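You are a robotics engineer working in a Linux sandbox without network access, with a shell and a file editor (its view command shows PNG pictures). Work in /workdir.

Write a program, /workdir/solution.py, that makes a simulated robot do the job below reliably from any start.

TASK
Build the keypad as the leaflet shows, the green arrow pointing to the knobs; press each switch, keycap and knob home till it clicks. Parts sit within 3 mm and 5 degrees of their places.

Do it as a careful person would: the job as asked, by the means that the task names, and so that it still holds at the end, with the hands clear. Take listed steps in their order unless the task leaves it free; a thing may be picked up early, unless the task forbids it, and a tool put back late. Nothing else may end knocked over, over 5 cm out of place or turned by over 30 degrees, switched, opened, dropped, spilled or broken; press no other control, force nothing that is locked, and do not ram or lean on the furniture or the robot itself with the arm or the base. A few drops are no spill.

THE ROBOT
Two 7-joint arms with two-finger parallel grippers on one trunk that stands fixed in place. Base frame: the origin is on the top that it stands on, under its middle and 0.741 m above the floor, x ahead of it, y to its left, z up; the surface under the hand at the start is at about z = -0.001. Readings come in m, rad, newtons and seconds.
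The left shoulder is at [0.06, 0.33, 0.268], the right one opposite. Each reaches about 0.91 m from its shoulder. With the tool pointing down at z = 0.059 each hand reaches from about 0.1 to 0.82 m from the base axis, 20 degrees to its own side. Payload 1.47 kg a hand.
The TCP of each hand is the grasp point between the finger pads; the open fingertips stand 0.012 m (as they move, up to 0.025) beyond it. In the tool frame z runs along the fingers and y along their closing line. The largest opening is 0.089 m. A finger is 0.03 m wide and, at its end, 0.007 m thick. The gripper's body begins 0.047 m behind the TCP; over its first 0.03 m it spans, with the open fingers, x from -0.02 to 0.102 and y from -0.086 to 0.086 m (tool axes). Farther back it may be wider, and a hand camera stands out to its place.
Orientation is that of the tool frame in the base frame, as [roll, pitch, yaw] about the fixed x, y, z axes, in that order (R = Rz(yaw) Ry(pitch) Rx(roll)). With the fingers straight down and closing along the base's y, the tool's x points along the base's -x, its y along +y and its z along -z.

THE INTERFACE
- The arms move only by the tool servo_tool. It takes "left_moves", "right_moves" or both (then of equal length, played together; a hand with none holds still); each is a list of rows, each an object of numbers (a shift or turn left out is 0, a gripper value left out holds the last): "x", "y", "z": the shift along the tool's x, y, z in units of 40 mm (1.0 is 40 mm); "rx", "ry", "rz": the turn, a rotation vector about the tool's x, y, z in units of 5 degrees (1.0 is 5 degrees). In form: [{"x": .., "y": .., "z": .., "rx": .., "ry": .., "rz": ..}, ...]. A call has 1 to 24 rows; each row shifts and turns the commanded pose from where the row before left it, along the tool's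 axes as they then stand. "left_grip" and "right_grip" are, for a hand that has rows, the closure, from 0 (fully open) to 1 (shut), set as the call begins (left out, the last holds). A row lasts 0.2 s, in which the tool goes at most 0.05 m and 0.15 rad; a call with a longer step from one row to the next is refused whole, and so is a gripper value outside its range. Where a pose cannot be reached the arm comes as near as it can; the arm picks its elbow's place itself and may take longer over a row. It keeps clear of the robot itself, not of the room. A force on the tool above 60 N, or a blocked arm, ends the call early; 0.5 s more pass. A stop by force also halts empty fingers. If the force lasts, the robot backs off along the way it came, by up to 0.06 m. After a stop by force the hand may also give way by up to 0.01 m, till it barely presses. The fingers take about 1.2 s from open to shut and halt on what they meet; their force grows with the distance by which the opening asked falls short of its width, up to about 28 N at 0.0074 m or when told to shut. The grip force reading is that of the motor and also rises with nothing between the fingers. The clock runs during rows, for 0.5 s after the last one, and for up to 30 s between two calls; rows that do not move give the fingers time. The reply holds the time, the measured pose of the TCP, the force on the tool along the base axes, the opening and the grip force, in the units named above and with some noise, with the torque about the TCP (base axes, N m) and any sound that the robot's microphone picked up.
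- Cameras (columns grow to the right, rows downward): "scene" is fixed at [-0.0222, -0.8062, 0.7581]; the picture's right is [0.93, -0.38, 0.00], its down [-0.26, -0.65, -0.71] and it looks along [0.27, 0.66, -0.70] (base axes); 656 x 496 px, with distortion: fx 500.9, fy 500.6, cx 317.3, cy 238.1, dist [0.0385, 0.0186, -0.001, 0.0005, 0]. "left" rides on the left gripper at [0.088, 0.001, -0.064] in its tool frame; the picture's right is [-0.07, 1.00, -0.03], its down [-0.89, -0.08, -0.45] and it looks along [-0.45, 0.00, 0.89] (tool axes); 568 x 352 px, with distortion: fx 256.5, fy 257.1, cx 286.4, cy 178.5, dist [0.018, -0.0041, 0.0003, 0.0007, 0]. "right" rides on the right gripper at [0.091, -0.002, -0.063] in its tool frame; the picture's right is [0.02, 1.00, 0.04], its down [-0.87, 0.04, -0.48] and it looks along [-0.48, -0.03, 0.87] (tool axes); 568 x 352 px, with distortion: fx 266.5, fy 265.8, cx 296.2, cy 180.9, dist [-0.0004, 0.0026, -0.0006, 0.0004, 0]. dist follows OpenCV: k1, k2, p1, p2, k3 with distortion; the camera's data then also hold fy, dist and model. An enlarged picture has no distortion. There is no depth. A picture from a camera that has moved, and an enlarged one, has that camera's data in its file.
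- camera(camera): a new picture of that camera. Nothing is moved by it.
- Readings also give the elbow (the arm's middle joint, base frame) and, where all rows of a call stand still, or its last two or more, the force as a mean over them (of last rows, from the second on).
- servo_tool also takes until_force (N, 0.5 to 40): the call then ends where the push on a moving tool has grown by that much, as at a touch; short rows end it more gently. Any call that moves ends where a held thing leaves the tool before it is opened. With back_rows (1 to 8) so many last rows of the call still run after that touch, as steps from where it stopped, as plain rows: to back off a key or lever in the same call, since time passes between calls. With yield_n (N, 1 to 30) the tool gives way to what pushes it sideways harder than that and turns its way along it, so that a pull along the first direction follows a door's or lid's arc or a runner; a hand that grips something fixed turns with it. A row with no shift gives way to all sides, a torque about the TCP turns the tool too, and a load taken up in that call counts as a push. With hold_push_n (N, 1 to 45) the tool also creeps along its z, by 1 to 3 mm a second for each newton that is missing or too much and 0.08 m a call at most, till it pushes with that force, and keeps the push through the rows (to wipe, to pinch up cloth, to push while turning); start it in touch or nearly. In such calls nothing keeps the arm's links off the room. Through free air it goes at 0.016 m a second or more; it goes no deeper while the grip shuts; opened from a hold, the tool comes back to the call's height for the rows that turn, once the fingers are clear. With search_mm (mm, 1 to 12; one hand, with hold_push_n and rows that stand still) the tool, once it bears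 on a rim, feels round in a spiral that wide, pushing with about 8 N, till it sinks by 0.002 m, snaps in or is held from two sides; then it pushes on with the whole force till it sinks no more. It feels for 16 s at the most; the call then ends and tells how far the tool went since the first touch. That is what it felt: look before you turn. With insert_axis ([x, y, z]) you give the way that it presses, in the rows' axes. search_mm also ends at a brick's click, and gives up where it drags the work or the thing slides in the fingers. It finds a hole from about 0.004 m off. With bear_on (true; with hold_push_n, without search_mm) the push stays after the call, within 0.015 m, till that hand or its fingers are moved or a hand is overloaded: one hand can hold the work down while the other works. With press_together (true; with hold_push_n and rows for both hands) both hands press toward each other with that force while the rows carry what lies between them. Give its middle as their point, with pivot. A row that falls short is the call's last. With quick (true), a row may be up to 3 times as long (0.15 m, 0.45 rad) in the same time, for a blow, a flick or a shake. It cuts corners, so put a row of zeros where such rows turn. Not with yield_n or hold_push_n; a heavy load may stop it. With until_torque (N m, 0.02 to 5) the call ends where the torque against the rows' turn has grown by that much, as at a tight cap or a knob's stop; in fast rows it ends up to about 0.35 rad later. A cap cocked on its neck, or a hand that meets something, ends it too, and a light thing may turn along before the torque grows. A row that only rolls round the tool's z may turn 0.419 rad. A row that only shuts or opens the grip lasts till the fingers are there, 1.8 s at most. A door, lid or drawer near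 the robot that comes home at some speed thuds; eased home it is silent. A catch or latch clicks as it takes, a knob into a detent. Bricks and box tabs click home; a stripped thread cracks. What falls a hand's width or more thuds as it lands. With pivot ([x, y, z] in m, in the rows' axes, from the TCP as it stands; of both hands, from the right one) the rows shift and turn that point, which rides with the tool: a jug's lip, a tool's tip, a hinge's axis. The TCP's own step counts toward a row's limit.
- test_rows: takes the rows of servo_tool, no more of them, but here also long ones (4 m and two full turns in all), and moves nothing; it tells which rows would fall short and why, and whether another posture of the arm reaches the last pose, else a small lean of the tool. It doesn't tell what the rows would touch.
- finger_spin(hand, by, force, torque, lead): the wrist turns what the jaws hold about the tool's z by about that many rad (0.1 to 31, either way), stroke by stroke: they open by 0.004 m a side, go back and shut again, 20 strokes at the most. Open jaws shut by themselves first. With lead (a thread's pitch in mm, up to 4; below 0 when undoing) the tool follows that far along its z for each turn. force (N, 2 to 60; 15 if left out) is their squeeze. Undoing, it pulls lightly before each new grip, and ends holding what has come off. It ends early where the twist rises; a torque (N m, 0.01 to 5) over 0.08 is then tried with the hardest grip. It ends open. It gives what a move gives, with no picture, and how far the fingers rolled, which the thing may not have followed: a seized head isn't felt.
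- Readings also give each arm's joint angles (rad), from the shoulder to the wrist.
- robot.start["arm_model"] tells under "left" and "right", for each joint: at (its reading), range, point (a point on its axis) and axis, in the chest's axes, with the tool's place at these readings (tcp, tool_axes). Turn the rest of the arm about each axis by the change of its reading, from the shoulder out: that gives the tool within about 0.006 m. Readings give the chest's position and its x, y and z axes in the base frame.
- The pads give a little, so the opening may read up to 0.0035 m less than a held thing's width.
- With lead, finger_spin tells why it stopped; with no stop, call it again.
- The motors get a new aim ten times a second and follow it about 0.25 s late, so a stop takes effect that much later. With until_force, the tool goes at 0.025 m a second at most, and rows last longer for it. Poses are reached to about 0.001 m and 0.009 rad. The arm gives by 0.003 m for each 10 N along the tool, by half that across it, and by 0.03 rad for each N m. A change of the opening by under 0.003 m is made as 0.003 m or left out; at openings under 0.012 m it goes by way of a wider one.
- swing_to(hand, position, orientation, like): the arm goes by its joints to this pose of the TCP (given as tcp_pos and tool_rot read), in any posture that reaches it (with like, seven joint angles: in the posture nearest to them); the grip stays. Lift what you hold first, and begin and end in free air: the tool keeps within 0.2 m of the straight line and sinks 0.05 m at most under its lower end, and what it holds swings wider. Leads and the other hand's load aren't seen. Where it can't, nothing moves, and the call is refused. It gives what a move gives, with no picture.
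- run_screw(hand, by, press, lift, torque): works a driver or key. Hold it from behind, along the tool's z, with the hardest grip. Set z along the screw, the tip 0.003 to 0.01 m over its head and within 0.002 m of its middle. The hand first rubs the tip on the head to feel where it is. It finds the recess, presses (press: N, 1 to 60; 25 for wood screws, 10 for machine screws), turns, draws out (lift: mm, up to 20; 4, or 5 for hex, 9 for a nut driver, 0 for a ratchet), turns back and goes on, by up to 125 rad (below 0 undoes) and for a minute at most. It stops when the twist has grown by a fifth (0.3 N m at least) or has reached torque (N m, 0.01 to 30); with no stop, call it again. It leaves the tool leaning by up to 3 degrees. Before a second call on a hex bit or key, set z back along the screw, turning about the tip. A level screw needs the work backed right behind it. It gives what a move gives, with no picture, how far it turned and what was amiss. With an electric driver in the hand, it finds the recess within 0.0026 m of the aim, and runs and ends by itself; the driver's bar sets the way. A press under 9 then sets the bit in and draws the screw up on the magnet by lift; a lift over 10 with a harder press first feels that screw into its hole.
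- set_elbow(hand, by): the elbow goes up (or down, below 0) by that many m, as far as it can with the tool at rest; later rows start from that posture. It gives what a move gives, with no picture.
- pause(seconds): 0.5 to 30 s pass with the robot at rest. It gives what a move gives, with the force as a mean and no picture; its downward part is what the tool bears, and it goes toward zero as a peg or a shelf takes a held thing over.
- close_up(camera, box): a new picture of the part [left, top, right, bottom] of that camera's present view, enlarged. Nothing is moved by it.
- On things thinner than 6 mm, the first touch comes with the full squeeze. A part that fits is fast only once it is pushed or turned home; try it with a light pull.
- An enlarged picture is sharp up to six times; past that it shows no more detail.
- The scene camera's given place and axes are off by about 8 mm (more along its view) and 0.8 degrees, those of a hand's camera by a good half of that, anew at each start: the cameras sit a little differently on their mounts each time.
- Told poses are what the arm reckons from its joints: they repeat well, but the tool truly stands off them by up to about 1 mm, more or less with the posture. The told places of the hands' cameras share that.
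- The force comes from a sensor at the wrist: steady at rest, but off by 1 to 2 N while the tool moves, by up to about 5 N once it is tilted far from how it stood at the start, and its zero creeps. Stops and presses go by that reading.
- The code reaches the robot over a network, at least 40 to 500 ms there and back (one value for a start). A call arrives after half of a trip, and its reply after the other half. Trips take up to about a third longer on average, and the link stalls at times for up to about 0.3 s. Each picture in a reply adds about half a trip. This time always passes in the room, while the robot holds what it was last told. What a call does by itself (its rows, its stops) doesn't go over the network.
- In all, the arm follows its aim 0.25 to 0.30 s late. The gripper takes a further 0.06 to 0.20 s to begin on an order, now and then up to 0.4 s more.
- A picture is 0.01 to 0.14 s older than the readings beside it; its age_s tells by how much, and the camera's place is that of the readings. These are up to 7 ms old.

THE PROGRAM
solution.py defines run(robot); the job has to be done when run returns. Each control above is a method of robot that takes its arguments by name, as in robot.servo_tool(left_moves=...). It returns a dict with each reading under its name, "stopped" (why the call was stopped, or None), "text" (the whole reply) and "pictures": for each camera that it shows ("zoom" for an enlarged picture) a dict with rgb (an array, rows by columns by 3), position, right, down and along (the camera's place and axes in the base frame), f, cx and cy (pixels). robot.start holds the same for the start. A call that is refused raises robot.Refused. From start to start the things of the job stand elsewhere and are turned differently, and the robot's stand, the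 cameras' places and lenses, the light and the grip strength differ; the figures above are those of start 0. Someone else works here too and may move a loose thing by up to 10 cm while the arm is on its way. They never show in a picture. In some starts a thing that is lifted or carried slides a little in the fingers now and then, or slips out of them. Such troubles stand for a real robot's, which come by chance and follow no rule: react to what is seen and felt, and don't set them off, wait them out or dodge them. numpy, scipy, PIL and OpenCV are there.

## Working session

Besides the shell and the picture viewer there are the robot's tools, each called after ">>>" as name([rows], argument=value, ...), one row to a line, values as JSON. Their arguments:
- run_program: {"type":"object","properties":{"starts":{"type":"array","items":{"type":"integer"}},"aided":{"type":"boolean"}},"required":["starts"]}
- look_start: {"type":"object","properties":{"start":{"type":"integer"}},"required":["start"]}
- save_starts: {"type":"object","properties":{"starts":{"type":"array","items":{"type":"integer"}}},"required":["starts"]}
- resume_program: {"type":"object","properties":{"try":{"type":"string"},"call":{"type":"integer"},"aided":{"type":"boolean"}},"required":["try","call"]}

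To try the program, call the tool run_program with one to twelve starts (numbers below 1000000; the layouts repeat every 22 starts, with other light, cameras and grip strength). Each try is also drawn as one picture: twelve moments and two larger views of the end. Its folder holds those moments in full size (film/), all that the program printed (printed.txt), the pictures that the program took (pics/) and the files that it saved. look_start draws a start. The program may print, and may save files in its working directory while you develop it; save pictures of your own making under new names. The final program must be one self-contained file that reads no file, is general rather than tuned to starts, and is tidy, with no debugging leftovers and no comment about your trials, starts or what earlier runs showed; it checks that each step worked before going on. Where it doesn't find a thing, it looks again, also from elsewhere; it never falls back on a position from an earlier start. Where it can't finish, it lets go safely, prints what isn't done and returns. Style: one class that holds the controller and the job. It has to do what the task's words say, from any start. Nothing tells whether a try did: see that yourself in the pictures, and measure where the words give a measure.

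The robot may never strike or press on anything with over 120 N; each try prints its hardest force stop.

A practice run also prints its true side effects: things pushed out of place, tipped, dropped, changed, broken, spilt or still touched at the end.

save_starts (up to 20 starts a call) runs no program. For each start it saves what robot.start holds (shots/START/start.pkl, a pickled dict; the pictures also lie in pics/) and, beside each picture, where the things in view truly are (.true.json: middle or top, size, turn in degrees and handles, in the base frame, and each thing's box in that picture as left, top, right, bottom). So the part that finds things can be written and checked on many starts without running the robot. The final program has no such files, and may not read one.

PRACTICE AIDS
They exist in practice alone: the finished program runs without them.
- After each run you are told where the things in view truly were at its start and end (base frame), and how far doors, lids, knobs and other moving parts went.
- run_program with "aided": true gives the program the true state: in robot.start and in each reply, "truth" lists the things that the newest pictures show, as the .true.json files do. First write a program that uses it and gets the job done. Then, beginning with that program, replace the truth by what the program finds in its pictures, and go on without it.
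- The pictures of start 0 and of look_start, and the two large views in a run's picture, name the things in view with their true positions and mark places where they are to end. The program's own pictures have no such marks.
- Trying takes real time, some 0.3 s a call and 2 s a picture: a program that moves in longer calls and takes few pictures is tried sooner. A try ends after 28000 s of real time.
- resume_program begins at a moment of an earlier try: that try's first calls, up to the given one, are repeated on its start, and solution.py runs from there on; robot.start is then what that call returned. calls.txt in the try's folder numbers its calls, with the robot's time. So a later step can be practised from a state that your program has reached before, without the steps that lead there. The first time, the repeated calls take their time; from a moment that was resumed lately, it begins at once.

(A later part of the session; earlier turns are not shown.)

```bash
cd /workdir && cat src/c_shapes.py src/d_find.py
```

```text
# ---------------------------------------------------------------- shapes
# A shape is a set of convex solids and of closed lines that show on them, with its origin in the middle
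# of its foot. A body is a shape with a place, axes and a scale.

def circle(count=24):
    angles = np.arange(count) * 2 * np.pi / count
    return np.stack([np.cos(angles), np.sin(angles)], -1)


def cross(length, width):
    arm = np.array([(width, -width), (length, -width), (length, width)])
    return np.vstack([arm @ turn("z", k * np.pi / 2)[:2, :2].T for k in range(4)])


def diagonal(figure):
    return figure @ turn("z", np.pi / 4)[:2, :2]


def hull_of(corners):
    return Item(corners=corners, planes=np.unique(ConvexHull(corners).equations.round(7), axis=0))


def solid(section, *levels):
    """The hull of a section that is scaled anew at each level: pairs of (size, height) in mm."""
    return hull_of(np.vstack([lifted(section * size, z) for size, z in levels]) * MM)


def block(*corners):
    """The hull of boxes, each given by two opposite corners in mm."""
    return hull_of(np.array([corner for ends in zip(corners[::2], corners[1::2])
                             for corner in itertools.product(*zip(*ends))]) * MM)


def shape(solids, *lines):
    """Lines are pairs of (figure, height) in mm."""
    return Item(solids=solids, lines=[lifted(figure, z) * MM for figure, z in lines],
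                corners=np.vstack([one.corners for one in solids] or [np.zeros(3)]))


SYMBOLS = {"red": [circle() * 3.23], "yellow": [diagonal(SQUARE * 3.11)], "black": [SQUARE * 3.09],
           "green": [np.array([(4.54, 0), (-3.21, 4.12), (-3.21, -4.12)])], "blue": [cross(4.35, 1.04)],
           "purple": [diagonal(cross(5.05, 0.99))], "white": [circle() * 4.04, circle() * 2.6]}
SHAPES = {
    **{colour: shape([solid(SQUARE, (9, 0), (9, 5.4), (7.3, 13.6))], *((figure, 13.8) for figure in figures))
       for colour, figures in SYMBOLS.items()},
    "switch": shape([solid(SQUARE, (5.7, 0), (6.9, 2.3), (6.9, 6.8)), solid(SQUARE, (7.83, 6.8), (7.83, 7.4)),
                     solid(SQUARE, (7.25, 7.4), (6.3, 13)), solid(SQUARE * (1.97, 0.6), (1, 13), (1, 16.8)),
                     solid(SQUARE * (0.6, 1.97), (1, 13), (1, 16.8))]),
    "knob": shape([solid(circle(), (11.1, 0), (11.1, 15.8), (10.1, 17.1))], (circle() * 10.1, 17.1)),
    "case": shape([solid(SQUARE * CASE_HALF / MM, (1, -CASE_HEIGHT / MM), (1, 0))], (SQUARE * CASE_HALF / MM, 0)),
    "plate": shape([], (SQUARE * CASE_HALF / MM, 0)),
    "hole": shape([], (SQUARE * 7.0, 0)),
    "shaft": shape([solid(circle(12), (3, 2), (3, 11.5), (2, 12.5))]),
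    "finger": shape([block((-15.3, -0.2, -9), (15.3, 7.5, 24.8)), block((-12, 2, -14), (12, 14, 16)),
                     block((-10, 2, -18), (10, 19, -4), (-12, 1, -47), (12, 45, -42))])}
# A spot on each part's top (distance from the middle along the diagonals and height, in mm) and its tint.
TINTS = {"red": (5, 13.8, (1, 0.33, 0.38)), "yellow": (5, 13.8, (1, 0.82, 0.22)), "green": (5, 13.8, (0.5, 1, 0.55)),
         "blue": (5, 13.8, (0.28, 0.52, 1)), "purple": (5.6, 13.8, (0.66, 0.4, 1)), "white": (5, 13.8, (1, 1, 1)),
         "black": (5, 13.8, (1, 1, 1)), "switch": (0.3, 16.8, (1, 0.48, 0.3)), "knob": (4, 17.1, (1, 0.78, 0.3))}


def body(kind, place, axes, scale):
    return Item(kind=kind, shape=SHAPES[kind], place=np.array(place, float), axes=axes, scale=scale)


def moved(thing, shift=0.0, spin=np.eye(3), about=None):
    """A copy of the body, turned about a point (its own place if none is given) and shifted."""
    about = thing.place if about is None else about
    return Item(**{**vars(thing), "place": about + spin @ (thing.place - about) + shift, "axes": spin @ thing.axes})


def in_room(thing, points):
    return thing.place + thing.scale * np.asarray(points) @ thing.axes.T


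def on_body(thing, points):
    return (points - thing.place) @ thing.axes / thing.scale


def yaw_of(thing):
    return np.arctan2(thing.axes[1, 0], thing.axes[0, 0])


def fingers(tcp, axes, gap):
    return [body("finger", tcp + side * gap / 2 * axes[:, 1], axes * (side, side, 1), 1.0) for side in (1, -1)]


def hidden(eye, points, things):
    """Which points lie in or behind one of these bodies."""
    covered = np.zeros(len(points), bool)
    for thing in things:
        start, ends = on_body(thing, eye), on_body(thing, points)
        for planes in (one.planes for one in thing.shape.solids):
            rate = (ends - start) @ planes[:, :3].T + 1e-12
            crossing = -(planes[:, :3] @ start + planes[:, 3] + 0.03 * MM) / rate
            enters = np.where(rate < 0, crossing, 0).max(1)
            covered |= enters < np.minimum(np.where(rate > 0, crossing, 1).min(1), 1)
    return covered


def edges_of(eye, things, spacing, blinds=()):
    """Points along the edges that show from the eye, with their directions and the index of their body."""
    segments, owners = [], []
    for index, thing in enumerate(things):
        loops = [in_room(thing, line) for line in thing.shape.lines]
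        screen = Rotation.align_vectors([UP], [thing.place - eye])[0].as_matrix()
        for corners in (in_room(thing, one.corners) for one in thing.shape.solids):
            seen = (corners - eye) @ screen.T
            flat = np.float32(seen[:, :2] / np.maximum(seen[:, 2:], 1e-3))
            loops.append(corners[cv2.convexHull(flat, returnPoints=False).ravel()])
        segments += [np.stack([loop, np.roll(loop, -1, 0) - loop], 1) for loop in loops]
        owners += [index] * sum(map(len, loops))
    starts, runs = np.vstack(segments).transpose(1, 0, 2)
    ends = np.cumsum(norm(runs))
    marks = np.arange(spacing / 2, ends[-1], spacing)
    which = np.searchsorted(ends, marks)
    along = unit(runs)[which]
    points = starts[which] + runs[which] + along * (marks - ends[which])[:, None]
    shown = ~hidden(eye, points, [*things, *blinds])
    return Item(points=points[shown], along=along[shown], owner=np.array(owners)[which][shown])


# ---------------------------------------------------------------- finding shapes in pictures

def tones(view):
    """The picture on a logarithmic scale, on which an edge is as strong in shadow as in light."""
    return np.log(view.rgb.astype(np.float32) + 12)


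def plan_of(view, middle, half, cell):
    """The view's tones laid on the level plane through a point: rows run along y, columns along x."""
    steps = np.arange(-round(half / cell), round(half / cell) + 1) * cell
    points = middle + lifted(np.stack(np.meshgrid(steps, steps), -1), 0)
    pixels = project(view, points)
    blur = 0.4 * cell * view.focal[0] / norm(middle - view.position)
    return sample(cv2.GaussianBlur(tones(view), (0, 0), max(blur, 0.5)), pixels), points, in_picture(view, pixels)


def edge_field(plan):
    """How clearly an edge runs through each cell, as a vector at twice the angle of its normal."""
    gx, gy = (cv2.Scharr(plan, -1, *order, scale=1 / 16) for order in ((1, 0), (0, 1)))
    field = np.dstack([(gx * gx - gy * gy).sum(2), 2 * (gx * gy).sum(2)])
    return field / ((gx * gx + gy * gy).sum(2)[..., None] + 0.1 ** 2)


def search(view, guesses, span, cell, count=1):
    """Slides each guess, a list of bodies, over the level about its place. Returns the best (score, bodies)."""
    middle = guesses[0][0].place
    eye = view.position
    stencils = []
    for things in guesses:
        edges = edges_of(eye, things, 1.5 * cell)
        flat, ahead = ((eye + (points - eye) * (middle[2] - eye[2]) / (points[:, 2:] - eye[2]) - middle)[:, :2]
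                       for points in (edges.points, edges.points + 0.1 * MM * edges.along))
        angle = 2 * np.arctan2(*(ahead - flat).T[::-1])
        stencils.append(((flat / cell).round().astype(int), -np.stack([np.cos(angle), np.sin(angle)], -1)))
    reach = max(abs(cells).max() for cells, _ in stencils)
    slide = round(span / cell)
    plan, _, shown = plan_of(view, middle, (slide + reach) * cell, cell)
    field = np.float32(edge_field(plan) * shown[..., None])
    scores = []
    for cells, directions in stencils:
        stencil = np.zeros((2 * reach + 1, 2 * reach + 1, 2), np.float32)
        np.add.at(stencil, (cells[:, 1] + reach, cells[:, 0] + reach), directions / len(cells))
        scores.append(cv2.matchTemplate(field, stencil, cv2.TM_CCORR))
    scores, found = np.array(scores), []
    for _ in range(count):
        k, row, column = np.unravel_index(scores.argmax(), scores.shape)
        shift = np.array([column - slide, row - slide, 0]) * cell
        found.append((scores.max(), [moved(thing, shift) for thing in guesses[k]]))
        scores[:, max(row - 8, 0):row + 9, max(column - 8, 0):column + 9] = -1
    return found


def match_edges(view, things, window, spacing):
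    """Finds each edge point's counterpart in the picture, no farther off than the window."""
    edges = edges_of(view.position, things, spacing, view.blinds)
    pixels = project(view, edges.points)
    inside = in_picture(view, pixels, 4)
    points, pixels = edges.points[inside], pixels[inside]
    along = unit(project(view, points + 0.1 * MM * edges.along[inside]) - pixels)
    across = along[:, ::-1] * (1, -1)
    density = view.focal[0] / norm(things[0].place - view.position)
    reach = max(window * density, 1.5)
    offsets = np.arange(-np.ceil(2 * reach) - 3, np.ceil(2 * reach) + 4) / 2
    gap = strength = np.zeros(0)
    if len(points):
        smooth = cv2.GaussianBlur(view.rgb, (0, 0), 0.7)
        lines = pixels[:, None] + offsets[:, None] * across[:, None]
        profile = np.mean([sample(smooth, lines + k * along[:, None]) for k in (-1.5, 0, 1.5)], axis=0)
        step = norm(profile[:, 4:] - profile[:, :-4])
        before, here, after = step[:, :-2], step[:, 1:-1], step[:, 2:]
        contrast = (here >= before) * (here > after) * here / (norm(profile[:, 3:-3]) + 30)
        merit = contrast / (contrast + 0.1) * (1 - 0.5 * (offsets[3:-3] / reach) ** 2)
        best = np.arange(len(points)), merit.argmax(1)
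        gap = offsets[3:-3][best[1]] + 0.25 * np.clip((after - before) / (2 * here - after - before + 1e-6), -1, 1)[best]
        strength = contrast[best] ** 2 / (contrast[best] ** 2 + 0.035 ** 2)
    return Item(view=view, points=points, owner=edges.owner[inside], across=across, density=density,
                found=pixels + gap[:, None] * across, gap=gap, strength=strength)


def misses(match, points, view=None):
    """By how many pixels these points miss the edges that were found for them."""
    return ((project(view or match.view, points) - match.found) * match.across).sum(-1)


def support(match):
    """For each edge point, how well the picture bears it out (0 to 1)."""
    return match.strength * (abs(match.gap) < max(0.3 * MM * match.density, 0.9))


LEVEL = np.eye(6)[[0, 1, 5]] * [[5 * MM], [5 * MM], [0.2]]


def refine(views, things, freedom=LEVEL, windows=(0.8, 0.5, 0.3), spacing=0.6 * MM):
    """Moves the bodies as one till their edges lie on those of the views. Returns them and the last matches.

    Each row of the freedom is a likely motion: a shift and a rotation vector.
    """
    for window in windows:
        matches = [match_edges(view, things, window * MM, spacing) for view in views]
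        about = things[0].place

        def errors(motion):
            return np.concatenate([misses(match, match.points + motion[:3] + np.cross(motion[3:], match.points - about))
                                   for match in matches])

        now = errors(np.zeros(6))
        slopes = np.stack([(errors(0.01 * motion) - now) / 0.01 for motion in freedom], -1)
        strength = np.concatenate([match.strength for match in matches])
        spread = np.concatenate([np.full(len(match.gap), max(0.3 * window * MM * match.density, 0.4)) for match in matches])
        amounts = np.zeros(len(freedom))
        for _ in range(8):
            weighted = slopes.T * strength / (spread ** 2 + (now + slopes @ amounts) ** 2) / 10
            amounts = np.linalg.solve(weighted @ slopes + np.eye(len(freedom)), -weighted @ now)
        motion = amounts @ freedom
        things = [moved(thing, motion[:3], Rotation.from_rotvec(motion[3:]).as_matrix(), about) for thing in things]
    return things, [match_edges(view, things, 0.5 * MM, spacing) for view in views]


# ---------------------------------------------------------------- finding the parts and the case

# How high over the plate the foot of a part is once it has clicked home.
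SEATED = {"hole": 0.0, "shaft": 0.0, "switch": -6.7 * MM, "knob": 3 * MM, **dict.fromkeys(COLOURS, 3 * MM)}


def symmetry(kind):
    """The smallest turn after which a part looks the same."""
    return {"green": 2 * np.pi, "knob": np.radians(15)}.get(kind, np.pi / 2)


def middle_of(part):
    return in_room(part, UP * part.shape.corners[:, 2].max() / 2)


def seated(case, seat, kind):
    return body(kind, in_room(case, lifted(SEATS[seat], SEATED[kind])), case.axes, case.scale)


def assembly(case, stacks):
    """The plate and what shows of each seat's stack of parts."""
    return [case] + [seated(case, seat, kind) for seat, stack in enumerate(stacks) for kind in stack[1:] or stack]


def colour_at(view, points):
    return np.median(sample(cv2.blur(view.rgb, (3, 3)), project(view, points)[None])[0], axis=0)


def likeness(view, part):
    """How well the picture bears out this part, by its outline, its mark and its colour: near 1 if it is there."""
    match = match_edges(view, [part], 0.5 * MM, 0.6 * MM)
    if len(match.points) < 40:
        return 0.0
    on_mark = norm(on_body(part, match.points)[:, :2]) < 5.5 * MM
    shares = [support(match)[group].mean() for group in (on_mark, ~on_mark) if group.sum() > 5]
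    spot, height, tint = TINTS[part.kind]
    colour = colour_at(view, in_room(part, lifted(SQUARE * spot, height) * MM)) + 1
    return (min(shares) + np.mean(shares)) / 2 - max(norm(colour / colour.max() - tint) - 0.3, 0)


def find_part(view, kind, place, scale, span):
    """The best match for an upright part of this kind near a place, with its likeness."""
    guesses = [[body(kind, place, turn("z", yaw), scale)] for yaw in np.arange(0, symmetry(kind) - 0.01, np.pi / 24)]
    (part,), _ = refine([view], search(view, guesses, span, 0.6 * MM)[0][1])
    part.likeness = likeness(view, part)
    return part


def small_things(view, z):
    """Places on the level z where the view shows something small with edges all round, the clearest first."""
    plan, points, shown = plan_of(view, on_level(view, view.centre, z), 0.36, 1.5 * MM)
    gx, gy = (cv2.Scharr(plan, -1, *order, scale=1 / 16) for order in ((1, 0), (0, 1)))
    power = (gx * gx + gy * gy).sum(2) + 0.25 ** 2
    xx, xy, yy = (cv2.GaussianBlur(shown * product.sum(2) / power, (0, 0), 6) for product in (gx * gx, gx * gy, gy * gy))
    roundness = (xx + yy) / 2 - np.hypot((xx - yy) / 2, xy)
    peaks = (roundness > 0.03) & (roundness == cv2.dilate(roundness, np.ones((15, 15), np.uint8)))
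    return points[peaks][np.argsort(-roundness[peaks])]


def case_likeness(match):
    """How well the picture bears out the plate's rim and, above all, the seats."""
    rim, seats = support(match)[match.owner == 0], support(match)[match.owner > 0]
    return 0.3 * rim.sum() / (len(rim) + 3) + 0.7 * seats.sum() / (len(seats) + 3)


def fit_case(view, case, stacks, span, rough):
    """The case near a guess, with its likeness. A rough fit allows for a camera that is not yet calibrated."""
    guesses = [assembly(body("plate", case.place, turn("z", yaw) @ case.axes, scale), stacks)
               for yaw in np.radians([0, -1, 1, -2, 2])
               for scale in case.scale * (np.linspace(0.94, 1.06, 5) if rough else np.ones(1))]
    freedom = np.diag([5 * MM, 5 * MM, 5 * MM, 0.015, 0.015, 0.1]) if rough else LEVEL
    things, (match,) = refine([view], search(view, guesses, span, MM)[0][1], freedom, (1.5, 1.0, 0.6, 0.5), 1.2 * MM)
    return Item(**vars(things[0]), likeness=case_likeness(match), seen=len(set(match.owner)) - 1)


def find_case(view, z, scale, stacks, rough):
    """The best match for the case anywhere in the view."""
    middle = on_level(view, view.centre, z)
    guesses = [assembly(body("plate", middle, turn("z", yaw), scale), [["hole"]] * len(SOCKETS))
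               for yaw in np.radians(np.arange(0, 360, 4))]
    return max((fit_case(view, moved(things[0], spin=turn("z", flip)), stacks, 6 * MM, rough)
                for _, things in search(view, guesses, 0.3, 3 * MM, count=2) for flip in (0, np.pi)),
               key=lambda case: case.likeness * min(case.seen, 5))


def fit_mount(sightings, plate_height=None, scale=None):
    """How a hand's camera sits on its mount, from pairs of (the case as one view showed it, its edges there).

    Returns the mount, the case, and the largest shift that a single view needed to agree with the others.
    """
    first = sightings[0][0]

    def case_of(x):
        return body("plate", first.place + x[6:9], turn("z", yaw_of(first) + x[9]), first.scale + x[10])

    def errors(x):
        case, jitters = case_of(x), x[11:].reshape(-1, 6)
        terms = [match.strength / 0.3 * misses(match, in_room(case, on_body(seen, match.points)),
                                               remounted(match.view.told, x[:6] + jitter))
                 for (seen, match), jitter in zip(sightings, jitters)]
        height = 0.0 if plate_height is None else (case.place[2] - plate_height) / (0.1 * MM)
        size = (case.scale - 0.96) / 0.04 if scale is None else (case.scale - scale) / 0.0002
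        return np.concatenate([*terms, *(jitters / np.repeat([0.15 * MM, 0.0005], 3)),
                               x[:6] / np.repeat([5 * MM, 0.01], 3), [height, size]])

    x = least_squares(errors, np.zeros(11 + 6 * len(sightings)), x_scale=MM).x
    return x[:6], case_of(x), norm(x[11:].reshape(-1, 6)[:, :3]).max()
```

```bash
cd /workdir && cat src/e_arm.py src/f_ctrl.py
```

```text
# ---------------------------------------------------------------- the arms
# A hand's pose is (x, y, z, yaw, tilt): the place of its fingertips, the direction in which its camera
# stands out, and how far the fingertips are swung to that side from pointing straight down.

SHOULDER = {"left": np.array([0.06, 0.33, 0.268]), "right": np.array([0.06, -0.33, 0.268])}
JOINT_SIGNS = {"left": np.array([-1, 1, -1, 1, -1, 1, -1]), "right": np.ones(7)}
UPPER_ARM = np.array([0.0525, 0.0, 0.293])
FOREARM = np.array([-0.0775, 0.0, 0.3425])
WRIST_OFFSET = 0.076
HAND_LENGTH = 0.247
FINGERTIP = 0.0245
FULL_OPENING = 0.0889
ELBOW_LIMIT, ROLL_LIMIT = 3.13, 3.0

# Balls that cover each link: x, y, z in its frame, and the radius.
LINK_BALLS = {
    "upper": [(0, 0, 0.13, 0.065), (0, 0, 0.21, 0.065), (0.05, 0, 0.293, 0.08)],
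    "fore": [(-0.06, 0, 0.06, 0.075), (-0.078, 0, 0.13, 0.055), (-0.078, 0, 0.19, 0.05),
             (-0.078, 0, 0.25, 0.055)],
    "wrist": [(0, 0.03, 0, 0.055), (0, -0.03, 0, 0.055), (-0.076, 0, 0, 0.05), (-0.076, 0, 0.06, 0.042)],
    "tool": [(0, 0, -0.13, 0.042), (0, 0.018, -0.085, 0.038), (0, -0.018, -0.085, 0.038),
             (0, 0.035, -0.055, 0.022), (0, -0.035, -0.055, 0.022), (0.06, 0, -0.09, 0.02),
             (0.093, 0, -0.072, 0.022), (0, 0, -0.015, 0.03), (0, 0, 0.01, 0.024)]}
RADII = np.array([ball[3] for balls in LINK_BALLS.values() for ball in balls])
FIRST_HAND_BALL = len(LINK_BALLS["upper"]) + len(LINK_BALLS["fore"])
# Upright cylinders of the trunk and of the arms' feet: x, y, radius, top.
TRUNK = [(0.0, 0.0, 0.052, 0.04), (0.0, 0.0, 0.018, 1.0), (0.0, 0.0, 0.035, 0.11), (0.04, 0.0, 0.028, 0.11)]
FOOT = {hand: (*SHOULDER[hand][:2], 0.055, 0.33) for hand in HANDS}


def other(hand):
    return HANDS[1 - HANDS.index(hand)]


def pose_at(place, z, yaw, tilt=0.0):
    return np.array([place[0], place[1], z, yaw, tilt])


def raised(pose, by):
    return pose + (0, 0, by, 0, 0)


def heading(yaw):
    return np.array([np.cos(yaw), np.sin(yaw), 0.0])


def tool_frames(poses):
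    """TCPs and tool axes of an array of poses."""
    poses = np.atleast_2d(poses)
    axes = turn("z", poses[:, [3]]) @ np.diag([1.0, -1.0, -1.0]) @ turn("y", poses[:, [4]])
    return poses[:, :3] - FINGERTIP * axes[:, :, 2], axes


def pose_of(tcp, axes):
    yaw = np.arctan2(axes[0, 1], -axes[1, 1])
    return np.array([*tcp + FINGERTIP * axes[:, 2], yaw, np.arctan2(axes[:, 2] @ heading(yaw), -axes[2, 2])])


def steps_along(path, length, angle):
    """Poses along a path, without its first, no farther apart than this length and angle."""
    steps = []
    for a, b in zip(path, path[1:]):
        swing = norm(b[3:] - a[3:])
        count = np.ceil(max((norm(b[:3] - a[:3]) + FINGERTIP * abs(b[4] - a[4])) / length, swing / angle, 1))
        steps.append(np.linspace(a, b, int(count) + 1)[1:])
    return np.vstack(steps)


def rows_through(frame, frames):
    """The rows that take the tool from one frame through the others."""
    rows = []
    for (tcp, axes), (next_tcp, next_axes) in zip([frame] + frames, frames):
        shift = (next_tcp - tcp) @ axes / 0.04
        spin = Rotation.from_matrix(axes.T @ next_axes).as_rotvec(degrees=True) / 5
        rows.append(dict(zip(("x", "y", "z", "rx", "ry", "rz"), np.r_[shift, spin].round(6).tolist())))
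    return rows


def arm_balls(hand, joints):
    """Centres of the balls that cover the arm, for an (n, 7) array of joint angles."""
    angles = np.atleast_2d(joints) * JOINT_SIGNS[hand]
    axes = list(itertools.accumulate((turn(a, angles[:, [k]]) for k, a in enumerate("zyzyzyz")), np.matmul))
    elbow = SHOULDER[hand] + axes[2] @ UPPER_ARM
    wrist = elbow + axes[3] @ FOREARM
    tcp = wrist + axes[5] @ (-WRIST_OFFSET, 0.0, HAND_LENGTH)
    frames = [(SHOULDER[hand][None], axes[2]), (elbow, axes[3]), (wrist, axes[5]), (tcp, axes[6] * (-1, -1, 1))]
    return np.concatenate([origin[:, None] + np.array(balls)[:, :3] @ link.transpose(0, 2, 1)
                           for (origin, link), balls in zip(frames, LINK_BALLS.values())], axis=1)


def likely_joints(hand, poses):
    """The most upright posture for each pose, and how awkward it is (infinite where there is none)."""
    def angle_about(axis, a, b):
        return np.arctan2((np.cross(a, b) * axis).sum(-1), (a * b).sum(-1))

    upper, fore = norm(UPPER_ARM), norm(FOREARM)
    upper_kink, fore_kink = np.arcsin(UPPER_ARM[0] / upper), np.arcsin(-FOREARM[0] / fore)
    tcp, axes = tool_frames(poses)
    x, y, z = axes.transpose(2, 0, 1)[:, :, None]
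    root = tcp[:, None] - HAND_LENGTH * z - SHOULDER[hand]
    swivel = np.array([0, 0.2, -0.2, 0.5, -0.5, 0.9, -0.9, 1.3, -1.3, 1.7, -1.7])
    q7 = wrap(np.arctan2(-(root * y)[..., :2].sum(-1), (root * x)[..., :2].sum(-1)) + swivel)
    outward = np.cos(q7)[..., None] * x - np.sin(q7)[..., None] * y
    reach = root - WRIST_OFFSET * outward
    along, across = (reach * z).sum(-1), (reach * outward).sum(-1)
    cos_bend = (norm(reach) ** 2 - upper ** 2 - fore ** 2) / (2 * upper * fore)
    bend = np.arccos(np.clip(cos_bend, -1, 1))
    slant = np.arctan2(upper * np.sin(bend), fore + upper * np.cos(bend)) + fore_kink
    cos_wrist = norm(reach) * np.cos(slant) / np.hypot(along, across)
    q4 = bend + upper_kink + fore_kink
    q6 = np.arctan2(across, along) - np.arccos(np.clip(cos_wrist, -1, 1))
    forearm = np.sin(q6)[..., None] * outward + np.cos(q6)[..., None] * z
    hinge = unit(np.cross(reach, forearm))
    q5 = angle_about(forearm, hinge, np.cross(outward, z))
    arm = np.cos(q4)[..., None] * forearm - np.sin(q4)[..., None] * np.cross(hinge, forearm)
    side = np.where((np.cross(UP, arm) * hinge).sum(-1) < 0, -1, 1)
    q2 = side * np.arccos(np.clip(arm[..., 2], -1, 1))
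    q1 = np.arctan2(side * arm[..., 1], side * arm[..., 0])
    q3 = angle_about(arm, np.stack([-np.sin(q1), np.cos(q1), 0 * q1], -1), hinge)
    possible = (cos_bend < 0.99) & (abs(cos_wrist) < 1) & (q4 < ELBOW_LIMIT) & (abs(q7) < ROLL_LIMIT)
    awkward = np.where(possible, 2 * abs(hinge[..., 2]) + 0.5 * abs(swivel), np.inf)
    best = np.arange(len(tcp)), awkward.argmin(1)
    return np.stack([q1, q2, q3, q4, q5, q6, q7], -1)[best] * JOINT_SIGNS[hand], awkward[best]


def cylinder_gap(points, x, y, radius, top):
    side, above = norm(points[..., :2] - (x, y)) - radius, points[..., 2] - top
    return np.where(above > 0, np.hypot(np.maximum(side, 0), above), side)


def body_gap(hand, balls):
    """How far each posture keeps from the trunk and the arms' feet."""
    gaps = [(cylinder_gap(balls, *cylinder) - RADII).min(1) for cylinder in TRUNK + [FOOT[other(hand)]]]
    gaps.append((cylinder_gap(balls, *FOOT[hand]) - RADII)[:, FIRST_HAND_BALL:].min(1))
    return np.min(gaps, axis=0)


def arms_gap(balls, other_balls):
    """How far each posture of one arm keeps from all the given postures of the other."""
    return np.min([(norm(balls[:, :, None] - one) - RADII - RADII[:, None]).min((1, 2))
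                   for one in other_balls], axis=0)


def leaflet_gap(leaflet, points):
    """A lower bound of the distance to the leaflet and its stand."""
    x, y, z = np.moveaxis((points - leaflet.origin) @ leaflet.axes, -1, 0)
    front = z * np.cos(LEAFLET_LEAN) - y * np.sin(LEAFLET_LEAN)
    profile = np.max([front, z - LEAFLET_SIZE[2], y - LEAFLET_SIZE[1]], axis=0)
    side = abs(x) - LEAFLET_SIZE[0] / 2
    return np.where((side > 0) & (profile > 0), np.hypot(side, profile), np.maximum(side, profile))


def likely_walls(leaflet, free_balls):
    """Planes (normals, offsets) beyond which a wall may stand: behind the leaflet and at the table's ends.

    The leaflet may stand askew, so each wall is taken at three angles. None cuts where the arms are.
    """
    normals, offsets = [], []
    for (angle, distance), skew in itertools.product([(0, 0.7), (90, 0.25), (180, 0.7)], (-10, 0, 10)):
        normal = leaflet.axes @ heading(np.radians(angle + skew))
        normals.append(normal)
        offsets.append(max(leaflet.origin @ normal + distance, (free_balls @ normal + RADII).max() + 0.01,
                           *(SHOULDER[hand] @ normal + 0.18 for hand in HANDS)))
    return np.array(normals), np.array(offsets)


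# ---------------------------------------------------------------- the controller and the job

TRAVEL_HEIGHT = 0.072


class Setback(Exception):
    """A step did not work out."""


class KeypadJob:
    def __init__(self, robot):
        self.robot = robot
        self.readings = dict(robot.start)
        self.aim = {hand: self.frame(hand) for hand in HANDS}
        self.first_views = {name: make_view(picture, name) for name, picture in robot.start["pictures"].items()}
        self.lens = {hand: self.in_tool_frame(self.first_views[hand], *self.frame(hand)) for hand in HANDS}
        self.mount = {name: np.zeros(6) for name in self.first_views}
        self.random = np.random.default_rng(0)
        self.clicks = 0
        self.table = -0.005
        self.scale = 0.96
        self.white = np.ones(3)
        self.leaflet = self.walls = self.colours = self.case = None
        self.plate = {}
        self.held = dict.fromkeys(HANDS)
        self.parts = []
        self.stacks = [["hole"] for _ in SOCKETS] + [["shaft"] for _ in SHAFTS]

    # ------------------------------------------------------------ moving

    def frame(self, hand):
        """The measured TCP and tool axes."""
        return (np.array(self.readings[hand + "_tcp_pos"]),
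                Rotation.from_euler("xyz", self.readings[hand + "_tool_rot"]).as_matrix())

    def pose(self, hand):
        return pose_of(*self.frame(hand))

    def gap(self, hand):
        return self.readings[hand + "_finger_gap"]

    def push(self, hand):
        return self.readings[hand + "_force"][2]

    def balls(self, hand):
        return arm_balls(hand, self.readings[hand + "_joint angles"])

    def servo(self, hand, poses, **options):
        """One call through these poses. Returns whether a touch ended it."""
        frames = list(zip(*tool_frames(poses)))
        reply = self.robot.servo_tool(**{hand + "_moves": rows_through(self.aim[hand], frames)}, **options)
        self.readings.update(reply)
        self.clicks += any(line.startswith("heard") and ("snap" in line or "click" in line)
                           for line in reply["text"].splitlines())
        self.aim[hand] = frames[-1]
        stopped = reply["stopped"] or ""
        if "row's line" in stopped:
            tcp, axes = frames[-1]
            self.aim[hand] = lifted(tcp, self.frame(hand)[0][2]), axes
        elif stopped or "out of reach" in reply["text"]:
            self.aim[hand] = self.frame(hand)
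            raise Setback(f"the {hand} hand was {stopped or 'short of its aim'}")
        return bool(stopped)

    def move(self, hand, *path, step=0.045, rest=0, opening=None):
        """Goes through these poses on straight lines, then rests for so many rows."""
        start = pose_of(*self.aim[hand])
        start[3] = path[0][3] - wrap(path[0][3] - start[3])
        poses = np.vstack([steps_along([start, *path], step, 0.14), np.tile(path[-1], (rest, 1))])
        options = {} if opening is None else {hand + "_grip": 1 - opening / FULL_OPENING}
        for part in np.array_split(poses, -(-len(poses) // 24)):
            self.servo(hand, part, **options)

    def judge(self, hand, poses):
        """What the arm's model says of each pose."""
        joints, awkward = likely_joints(hand, poses)
        balls = arm_balls(hand, joints)
        normals, offsets = self.walls
        room = (np.minimum(leaflet_gap(self.leaflet, balls), (offsets - balls @ normals.T).min(2)) - RADII).min(1)
        body = body_gap(hand, balls)
        cost = (awkward + 60 * np.maximum(0.035 - room, 0) + 40 * np.maximum(0.025 - body, 0)
                + 3 * np.maximum(abs(joints[:, 6]) - 2.7, 0) + 3 * np.maximum(1.0 - joints[:, 3], 0))
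        return Item(joints=joints, balls=balls, room=room, cost=np.where(body < -0.025, np.inf, cost))

    def pose_costs(self, hand, poses):
        verdict = self.judge(hand, poses)
        return np.where(verdict.room < 0.003, np.inf, verdict.cost)

    def in_reach(self, hand, path):
        """Asks the robot whether the hand can follow this path from where it is."""
        poses = steps_along(path, 0.2, 0.9)
        rows = rows_through(self.aim[hand], list(zip(*tool_frames(poses))))
        try:
            return "would fall short" not in self.robot.test_rows(**{hand + "_moves": rows})["text"]
        except self.robot.Refused:
            return False

    def routes(self, hand, goal):
        """Paths to the goal that keep clear of the room, best first: straight, or by way of a third pose."""
        start = pose_of(*self.aim[hand])
        short_turn = wrap(goal[3] - start[3])
        paths = []
        for swing in short_turn, short_turn - np.copysign(2 * np.pi, short_turn):
            end = np.r_[goal[:3], start[3] + swing, goal[4]]
            shares = self.random.uniform(0, 1, (50, 4))[:, [0, 0, 1, 2, 3]]
            detours = self.random.normal(0, 1, (50, 5)) * (0.1, 0.1, 0, 0.5, 0.1) * np.linspace(0.2, 1.5, 50)[:, None]
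            paths += [[start, end]] + [[start, via, end] for via in start + shares * (end - start) + detours]
        samples = [np.vstack([start, steps_along(path, 0.03, 0.25)]) for path in paths]
        verdict = self.judge(hand, np.vstack(samples))
        crowding = 40 * np.maximum(0.02 - arms_gap(verdict.balls, self.balls(other(hand))), 0)
        penalty = np.minimum(verdict.cost, 8.0) + crowding
        ranked = []
        for path, end, poses in zip(paths, np.cumsum([len(poses) for poses in samples]), samples):
            span = slice(end - len(poses), end)
            roll = np.r_[self.readings[hand + "_joint angles"][6], verdict.joints[span, 6][1:]]
            if verdict.room[span].min() >= min(0.003, verdict.room[0] - 0.002) and abs(np.diff(roll)).max() < 3.0:
                ranked.append((0.1 * len(poses) + penalty[span].sum(), path))
        return [path for _, path in sorted(ranked, key=lambda entry: entry[0])]

    def route(self, hand, stops):
        """A path to the first of these poses, from which the others are in reach; or None."""
        for path in self.routes(hand, stops[0])[:7:3]:
            whole_turns = np.array([0, 0, 0, path[-1][3] - stops[0][3], 0])
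            if self.in_reach(hand, path + [stop + whole_turns for stop in stops[1:]]):
                return path
        return None

    def make_room(self, hand, stops):
        """Parks the other arm if it is in the way of these poses."""
        idle = other(hand)
        needed = self.judge(hand, steps_along([self.pose(hand), *stops], 0.08, 10)).balls
        if arms_gap(self.balls(idle), needed)[0] > 0.05:
            return
        spots = np.array([pose_at(SHOULDER[idle] + reach * heading(bearing), self.table + height, bearing + roll)
                          for reach in (0.24, 0.3, 0.38) for bearing in np.radians(np.arange(-90, 91, 15))
                          for height in (0.1, 0.17) for roll in np.radians([-135, -70, 0, 70, 135])])
        gaps = arms_gap(self.judge(idle, spots).balls, needed)
        effort = norm(spots[:, :3] - self.pose(idle)[:3]) + 0.05 * abs(wrap(spots[:, 3] - self.pose(idle)[3]))
        costs = self.pose_costs(idle, spots) + 20 * np.maximum(0.2 - gaps, 0) + effort
        for spot in spots[np.argsort(costs)[:6]]:
            path = self.route(idle, [spot])
            if path:
                return self.move(idle, *path)

    def travel(self, hand, *stops, opening=None):
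        """Goes to the first pose if all are in reach from there, and comes to rest. Returns whether it did."""
        if not np.isfinite(self.pose_costs(hand, np.array(stops))).all():
            return False
        self.make_room(hand, stops)
        path = self.route(hand, stops)
        if path:
            self.move(hand, *path, rest=2, opening=opening)
        return bool(path)

    # ------------------------------------------------------------ looking

    @staticmethod
    def in_tool_frame(view, tcp, axes):
        return Item(**{**vars(view), "position": (view.position - tcp) @ axes, "axes": view.axes @ axes})

    def view_from(self, hand, tcp, axes):
        """The geometry of the hand's camera with the tool in this frame."""
        lens = remounted(self.lens[hand], self.mount[hand])
        return Item(**{**vars(lens), "position": tcp + axes @ lens.position, "axes": lens.axes @ axes.T,
                       "blinds": fingers(tcp, axes, 0.02)})

    def look(self, camera, at=None, radius=0.02):
        """A picture of all that the camera sees, or an enlarged one of the surroundings of a point."""
        wide = self.view_from(camera, *self.frame(camera)) if camera in HANDS else self.first_views[camera]
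        size = np.array(wide.rgb.shape[1::-1])
        half, middle = size / 2, size / 2
        if at is not None:
            depth = max((at - wide.position) @ wide.axes[2], 0.02)
            half = half * np.clip(radius * wide.focal[1] / depth / half[1], 1 / 6, 1)
            middle = np.clip(project(wide, at), half, size - half)
        box = np.r_[middle - half, middle + half].round().astype(int).tolist()
        told = make_view(self.robot.close_up(camera=camera, box=box)["pictures"]["zoom"], camera)
        told.rgb = (told.rgb / self.white).astype(np.float32)
        if camera in HANDS:
            told.blinds = fingers(*self.frame(camera), self.gap(camera))
        view = remounted(told, self.mount[camera])
        view.told = told
        return view

    def read_leaflet(self):
        """Finds the leaflet's plan; takes from it the order of the caps, the room's layout and the light's colour."""
        glimpses = [panel for panel in map(find_panel, self.first_views.values()) if panel]
        panels = [find_panel(self.look(glimpse.view.camera, radius=0.09,
                                       at=on_level(glimpse.view, glimpse.corners.mean(0), PANEL_PLACE[2])))
                  for glimpse in glimpses]
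        panels = sorted(filter(None, panels), key=lambda panel: panel.misfit)
        self.colours = panels[0].colours
        grey = np.mean([panel.grey for panel in panels], axis=0)
        self.white = grey / grey.mean()
        self.leaflet = locate_leaflet(panels)
        self.walls = likely_walls(self.leaflet, np.vstack([self.balls(hand) for hand in HANDS]))

    def sight(self, view, points):
        """Which of these points the view shows well, with nothing of the robot in front of them."""
        line = points - view.position
        seen = (in_picture(view, project(view, points), 18) & (norm(line) < 0.48) & (unit(line)[:, 2] < -0.55)
                & ~hidden(view.position, points, view.blinds))
        between = view.position + line[:, None] * np.linspace(0.3, 1, 12)[:, None]
        seen &= leaflet_gap(self.leaflet, between).min(1) > 0
        for cylinder in TRUNK + list(FOOT.values()):
            seen &= cylinder_gap(between, *cylinder).min(1) > 0.012
        idle = self.balls(other(view.camera))[0, FIRST_HAND_BALL:]
        return seen & ((norm(between[:, ::2, None] - idle) - RADII[FIRST_HAND_BALL:]).min((1, 2)) > 0.01)

    def survey(self, hands=HANDS):
        """Yields views from one place after another, each showing what has so far been seen least."""
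        grid = np.array(list(itertools.product(np.arange(-0.62, 0.64, 0.04), np.arange(-0.54, 0.15, 0.04), [0])))
        cells = lifted(self.leaflet.origin + grid @ self.leaflet.axes.T, self.table)
        interest = np.exp(-0.5 * norm((grid[:, :2] - (0, -0.18)) / (0.3, 0.17)) ** 2) * (cells[:, 0] > -0.03)
        spots, sights = [], []
        for hand in hands:
            poses = np.array([pose_at(SHOULDER[hand] + reach * heading(bearing), self.table + 0.2, yaw) for reach, bearing, yaw
                              in self.random.uniform((0.22, -1.7, -np.pi), (0.6, 1.7, np.pi), (400, 3))])
            for pose in poses[self.pose_costs(hand, poses) < 0.5][:100]:
                spots.append((hand, pose))
                sights.append(self.sight(self.view_from(hand, *next(zip(*tool_frames(pose)))), cells))
        for _ in range(min(len(spots), 18)):
            best = np.argmax(sights @ interest)
            sights.pop(best)
            hand, pose = spots.pop(best)
            if self.travel(hand, pose, opening=None if self.held[hand] else 0.0):
                view = self.look(hand)
                interest[self.sight(view, cells)] *= 0.12
                yield view
```

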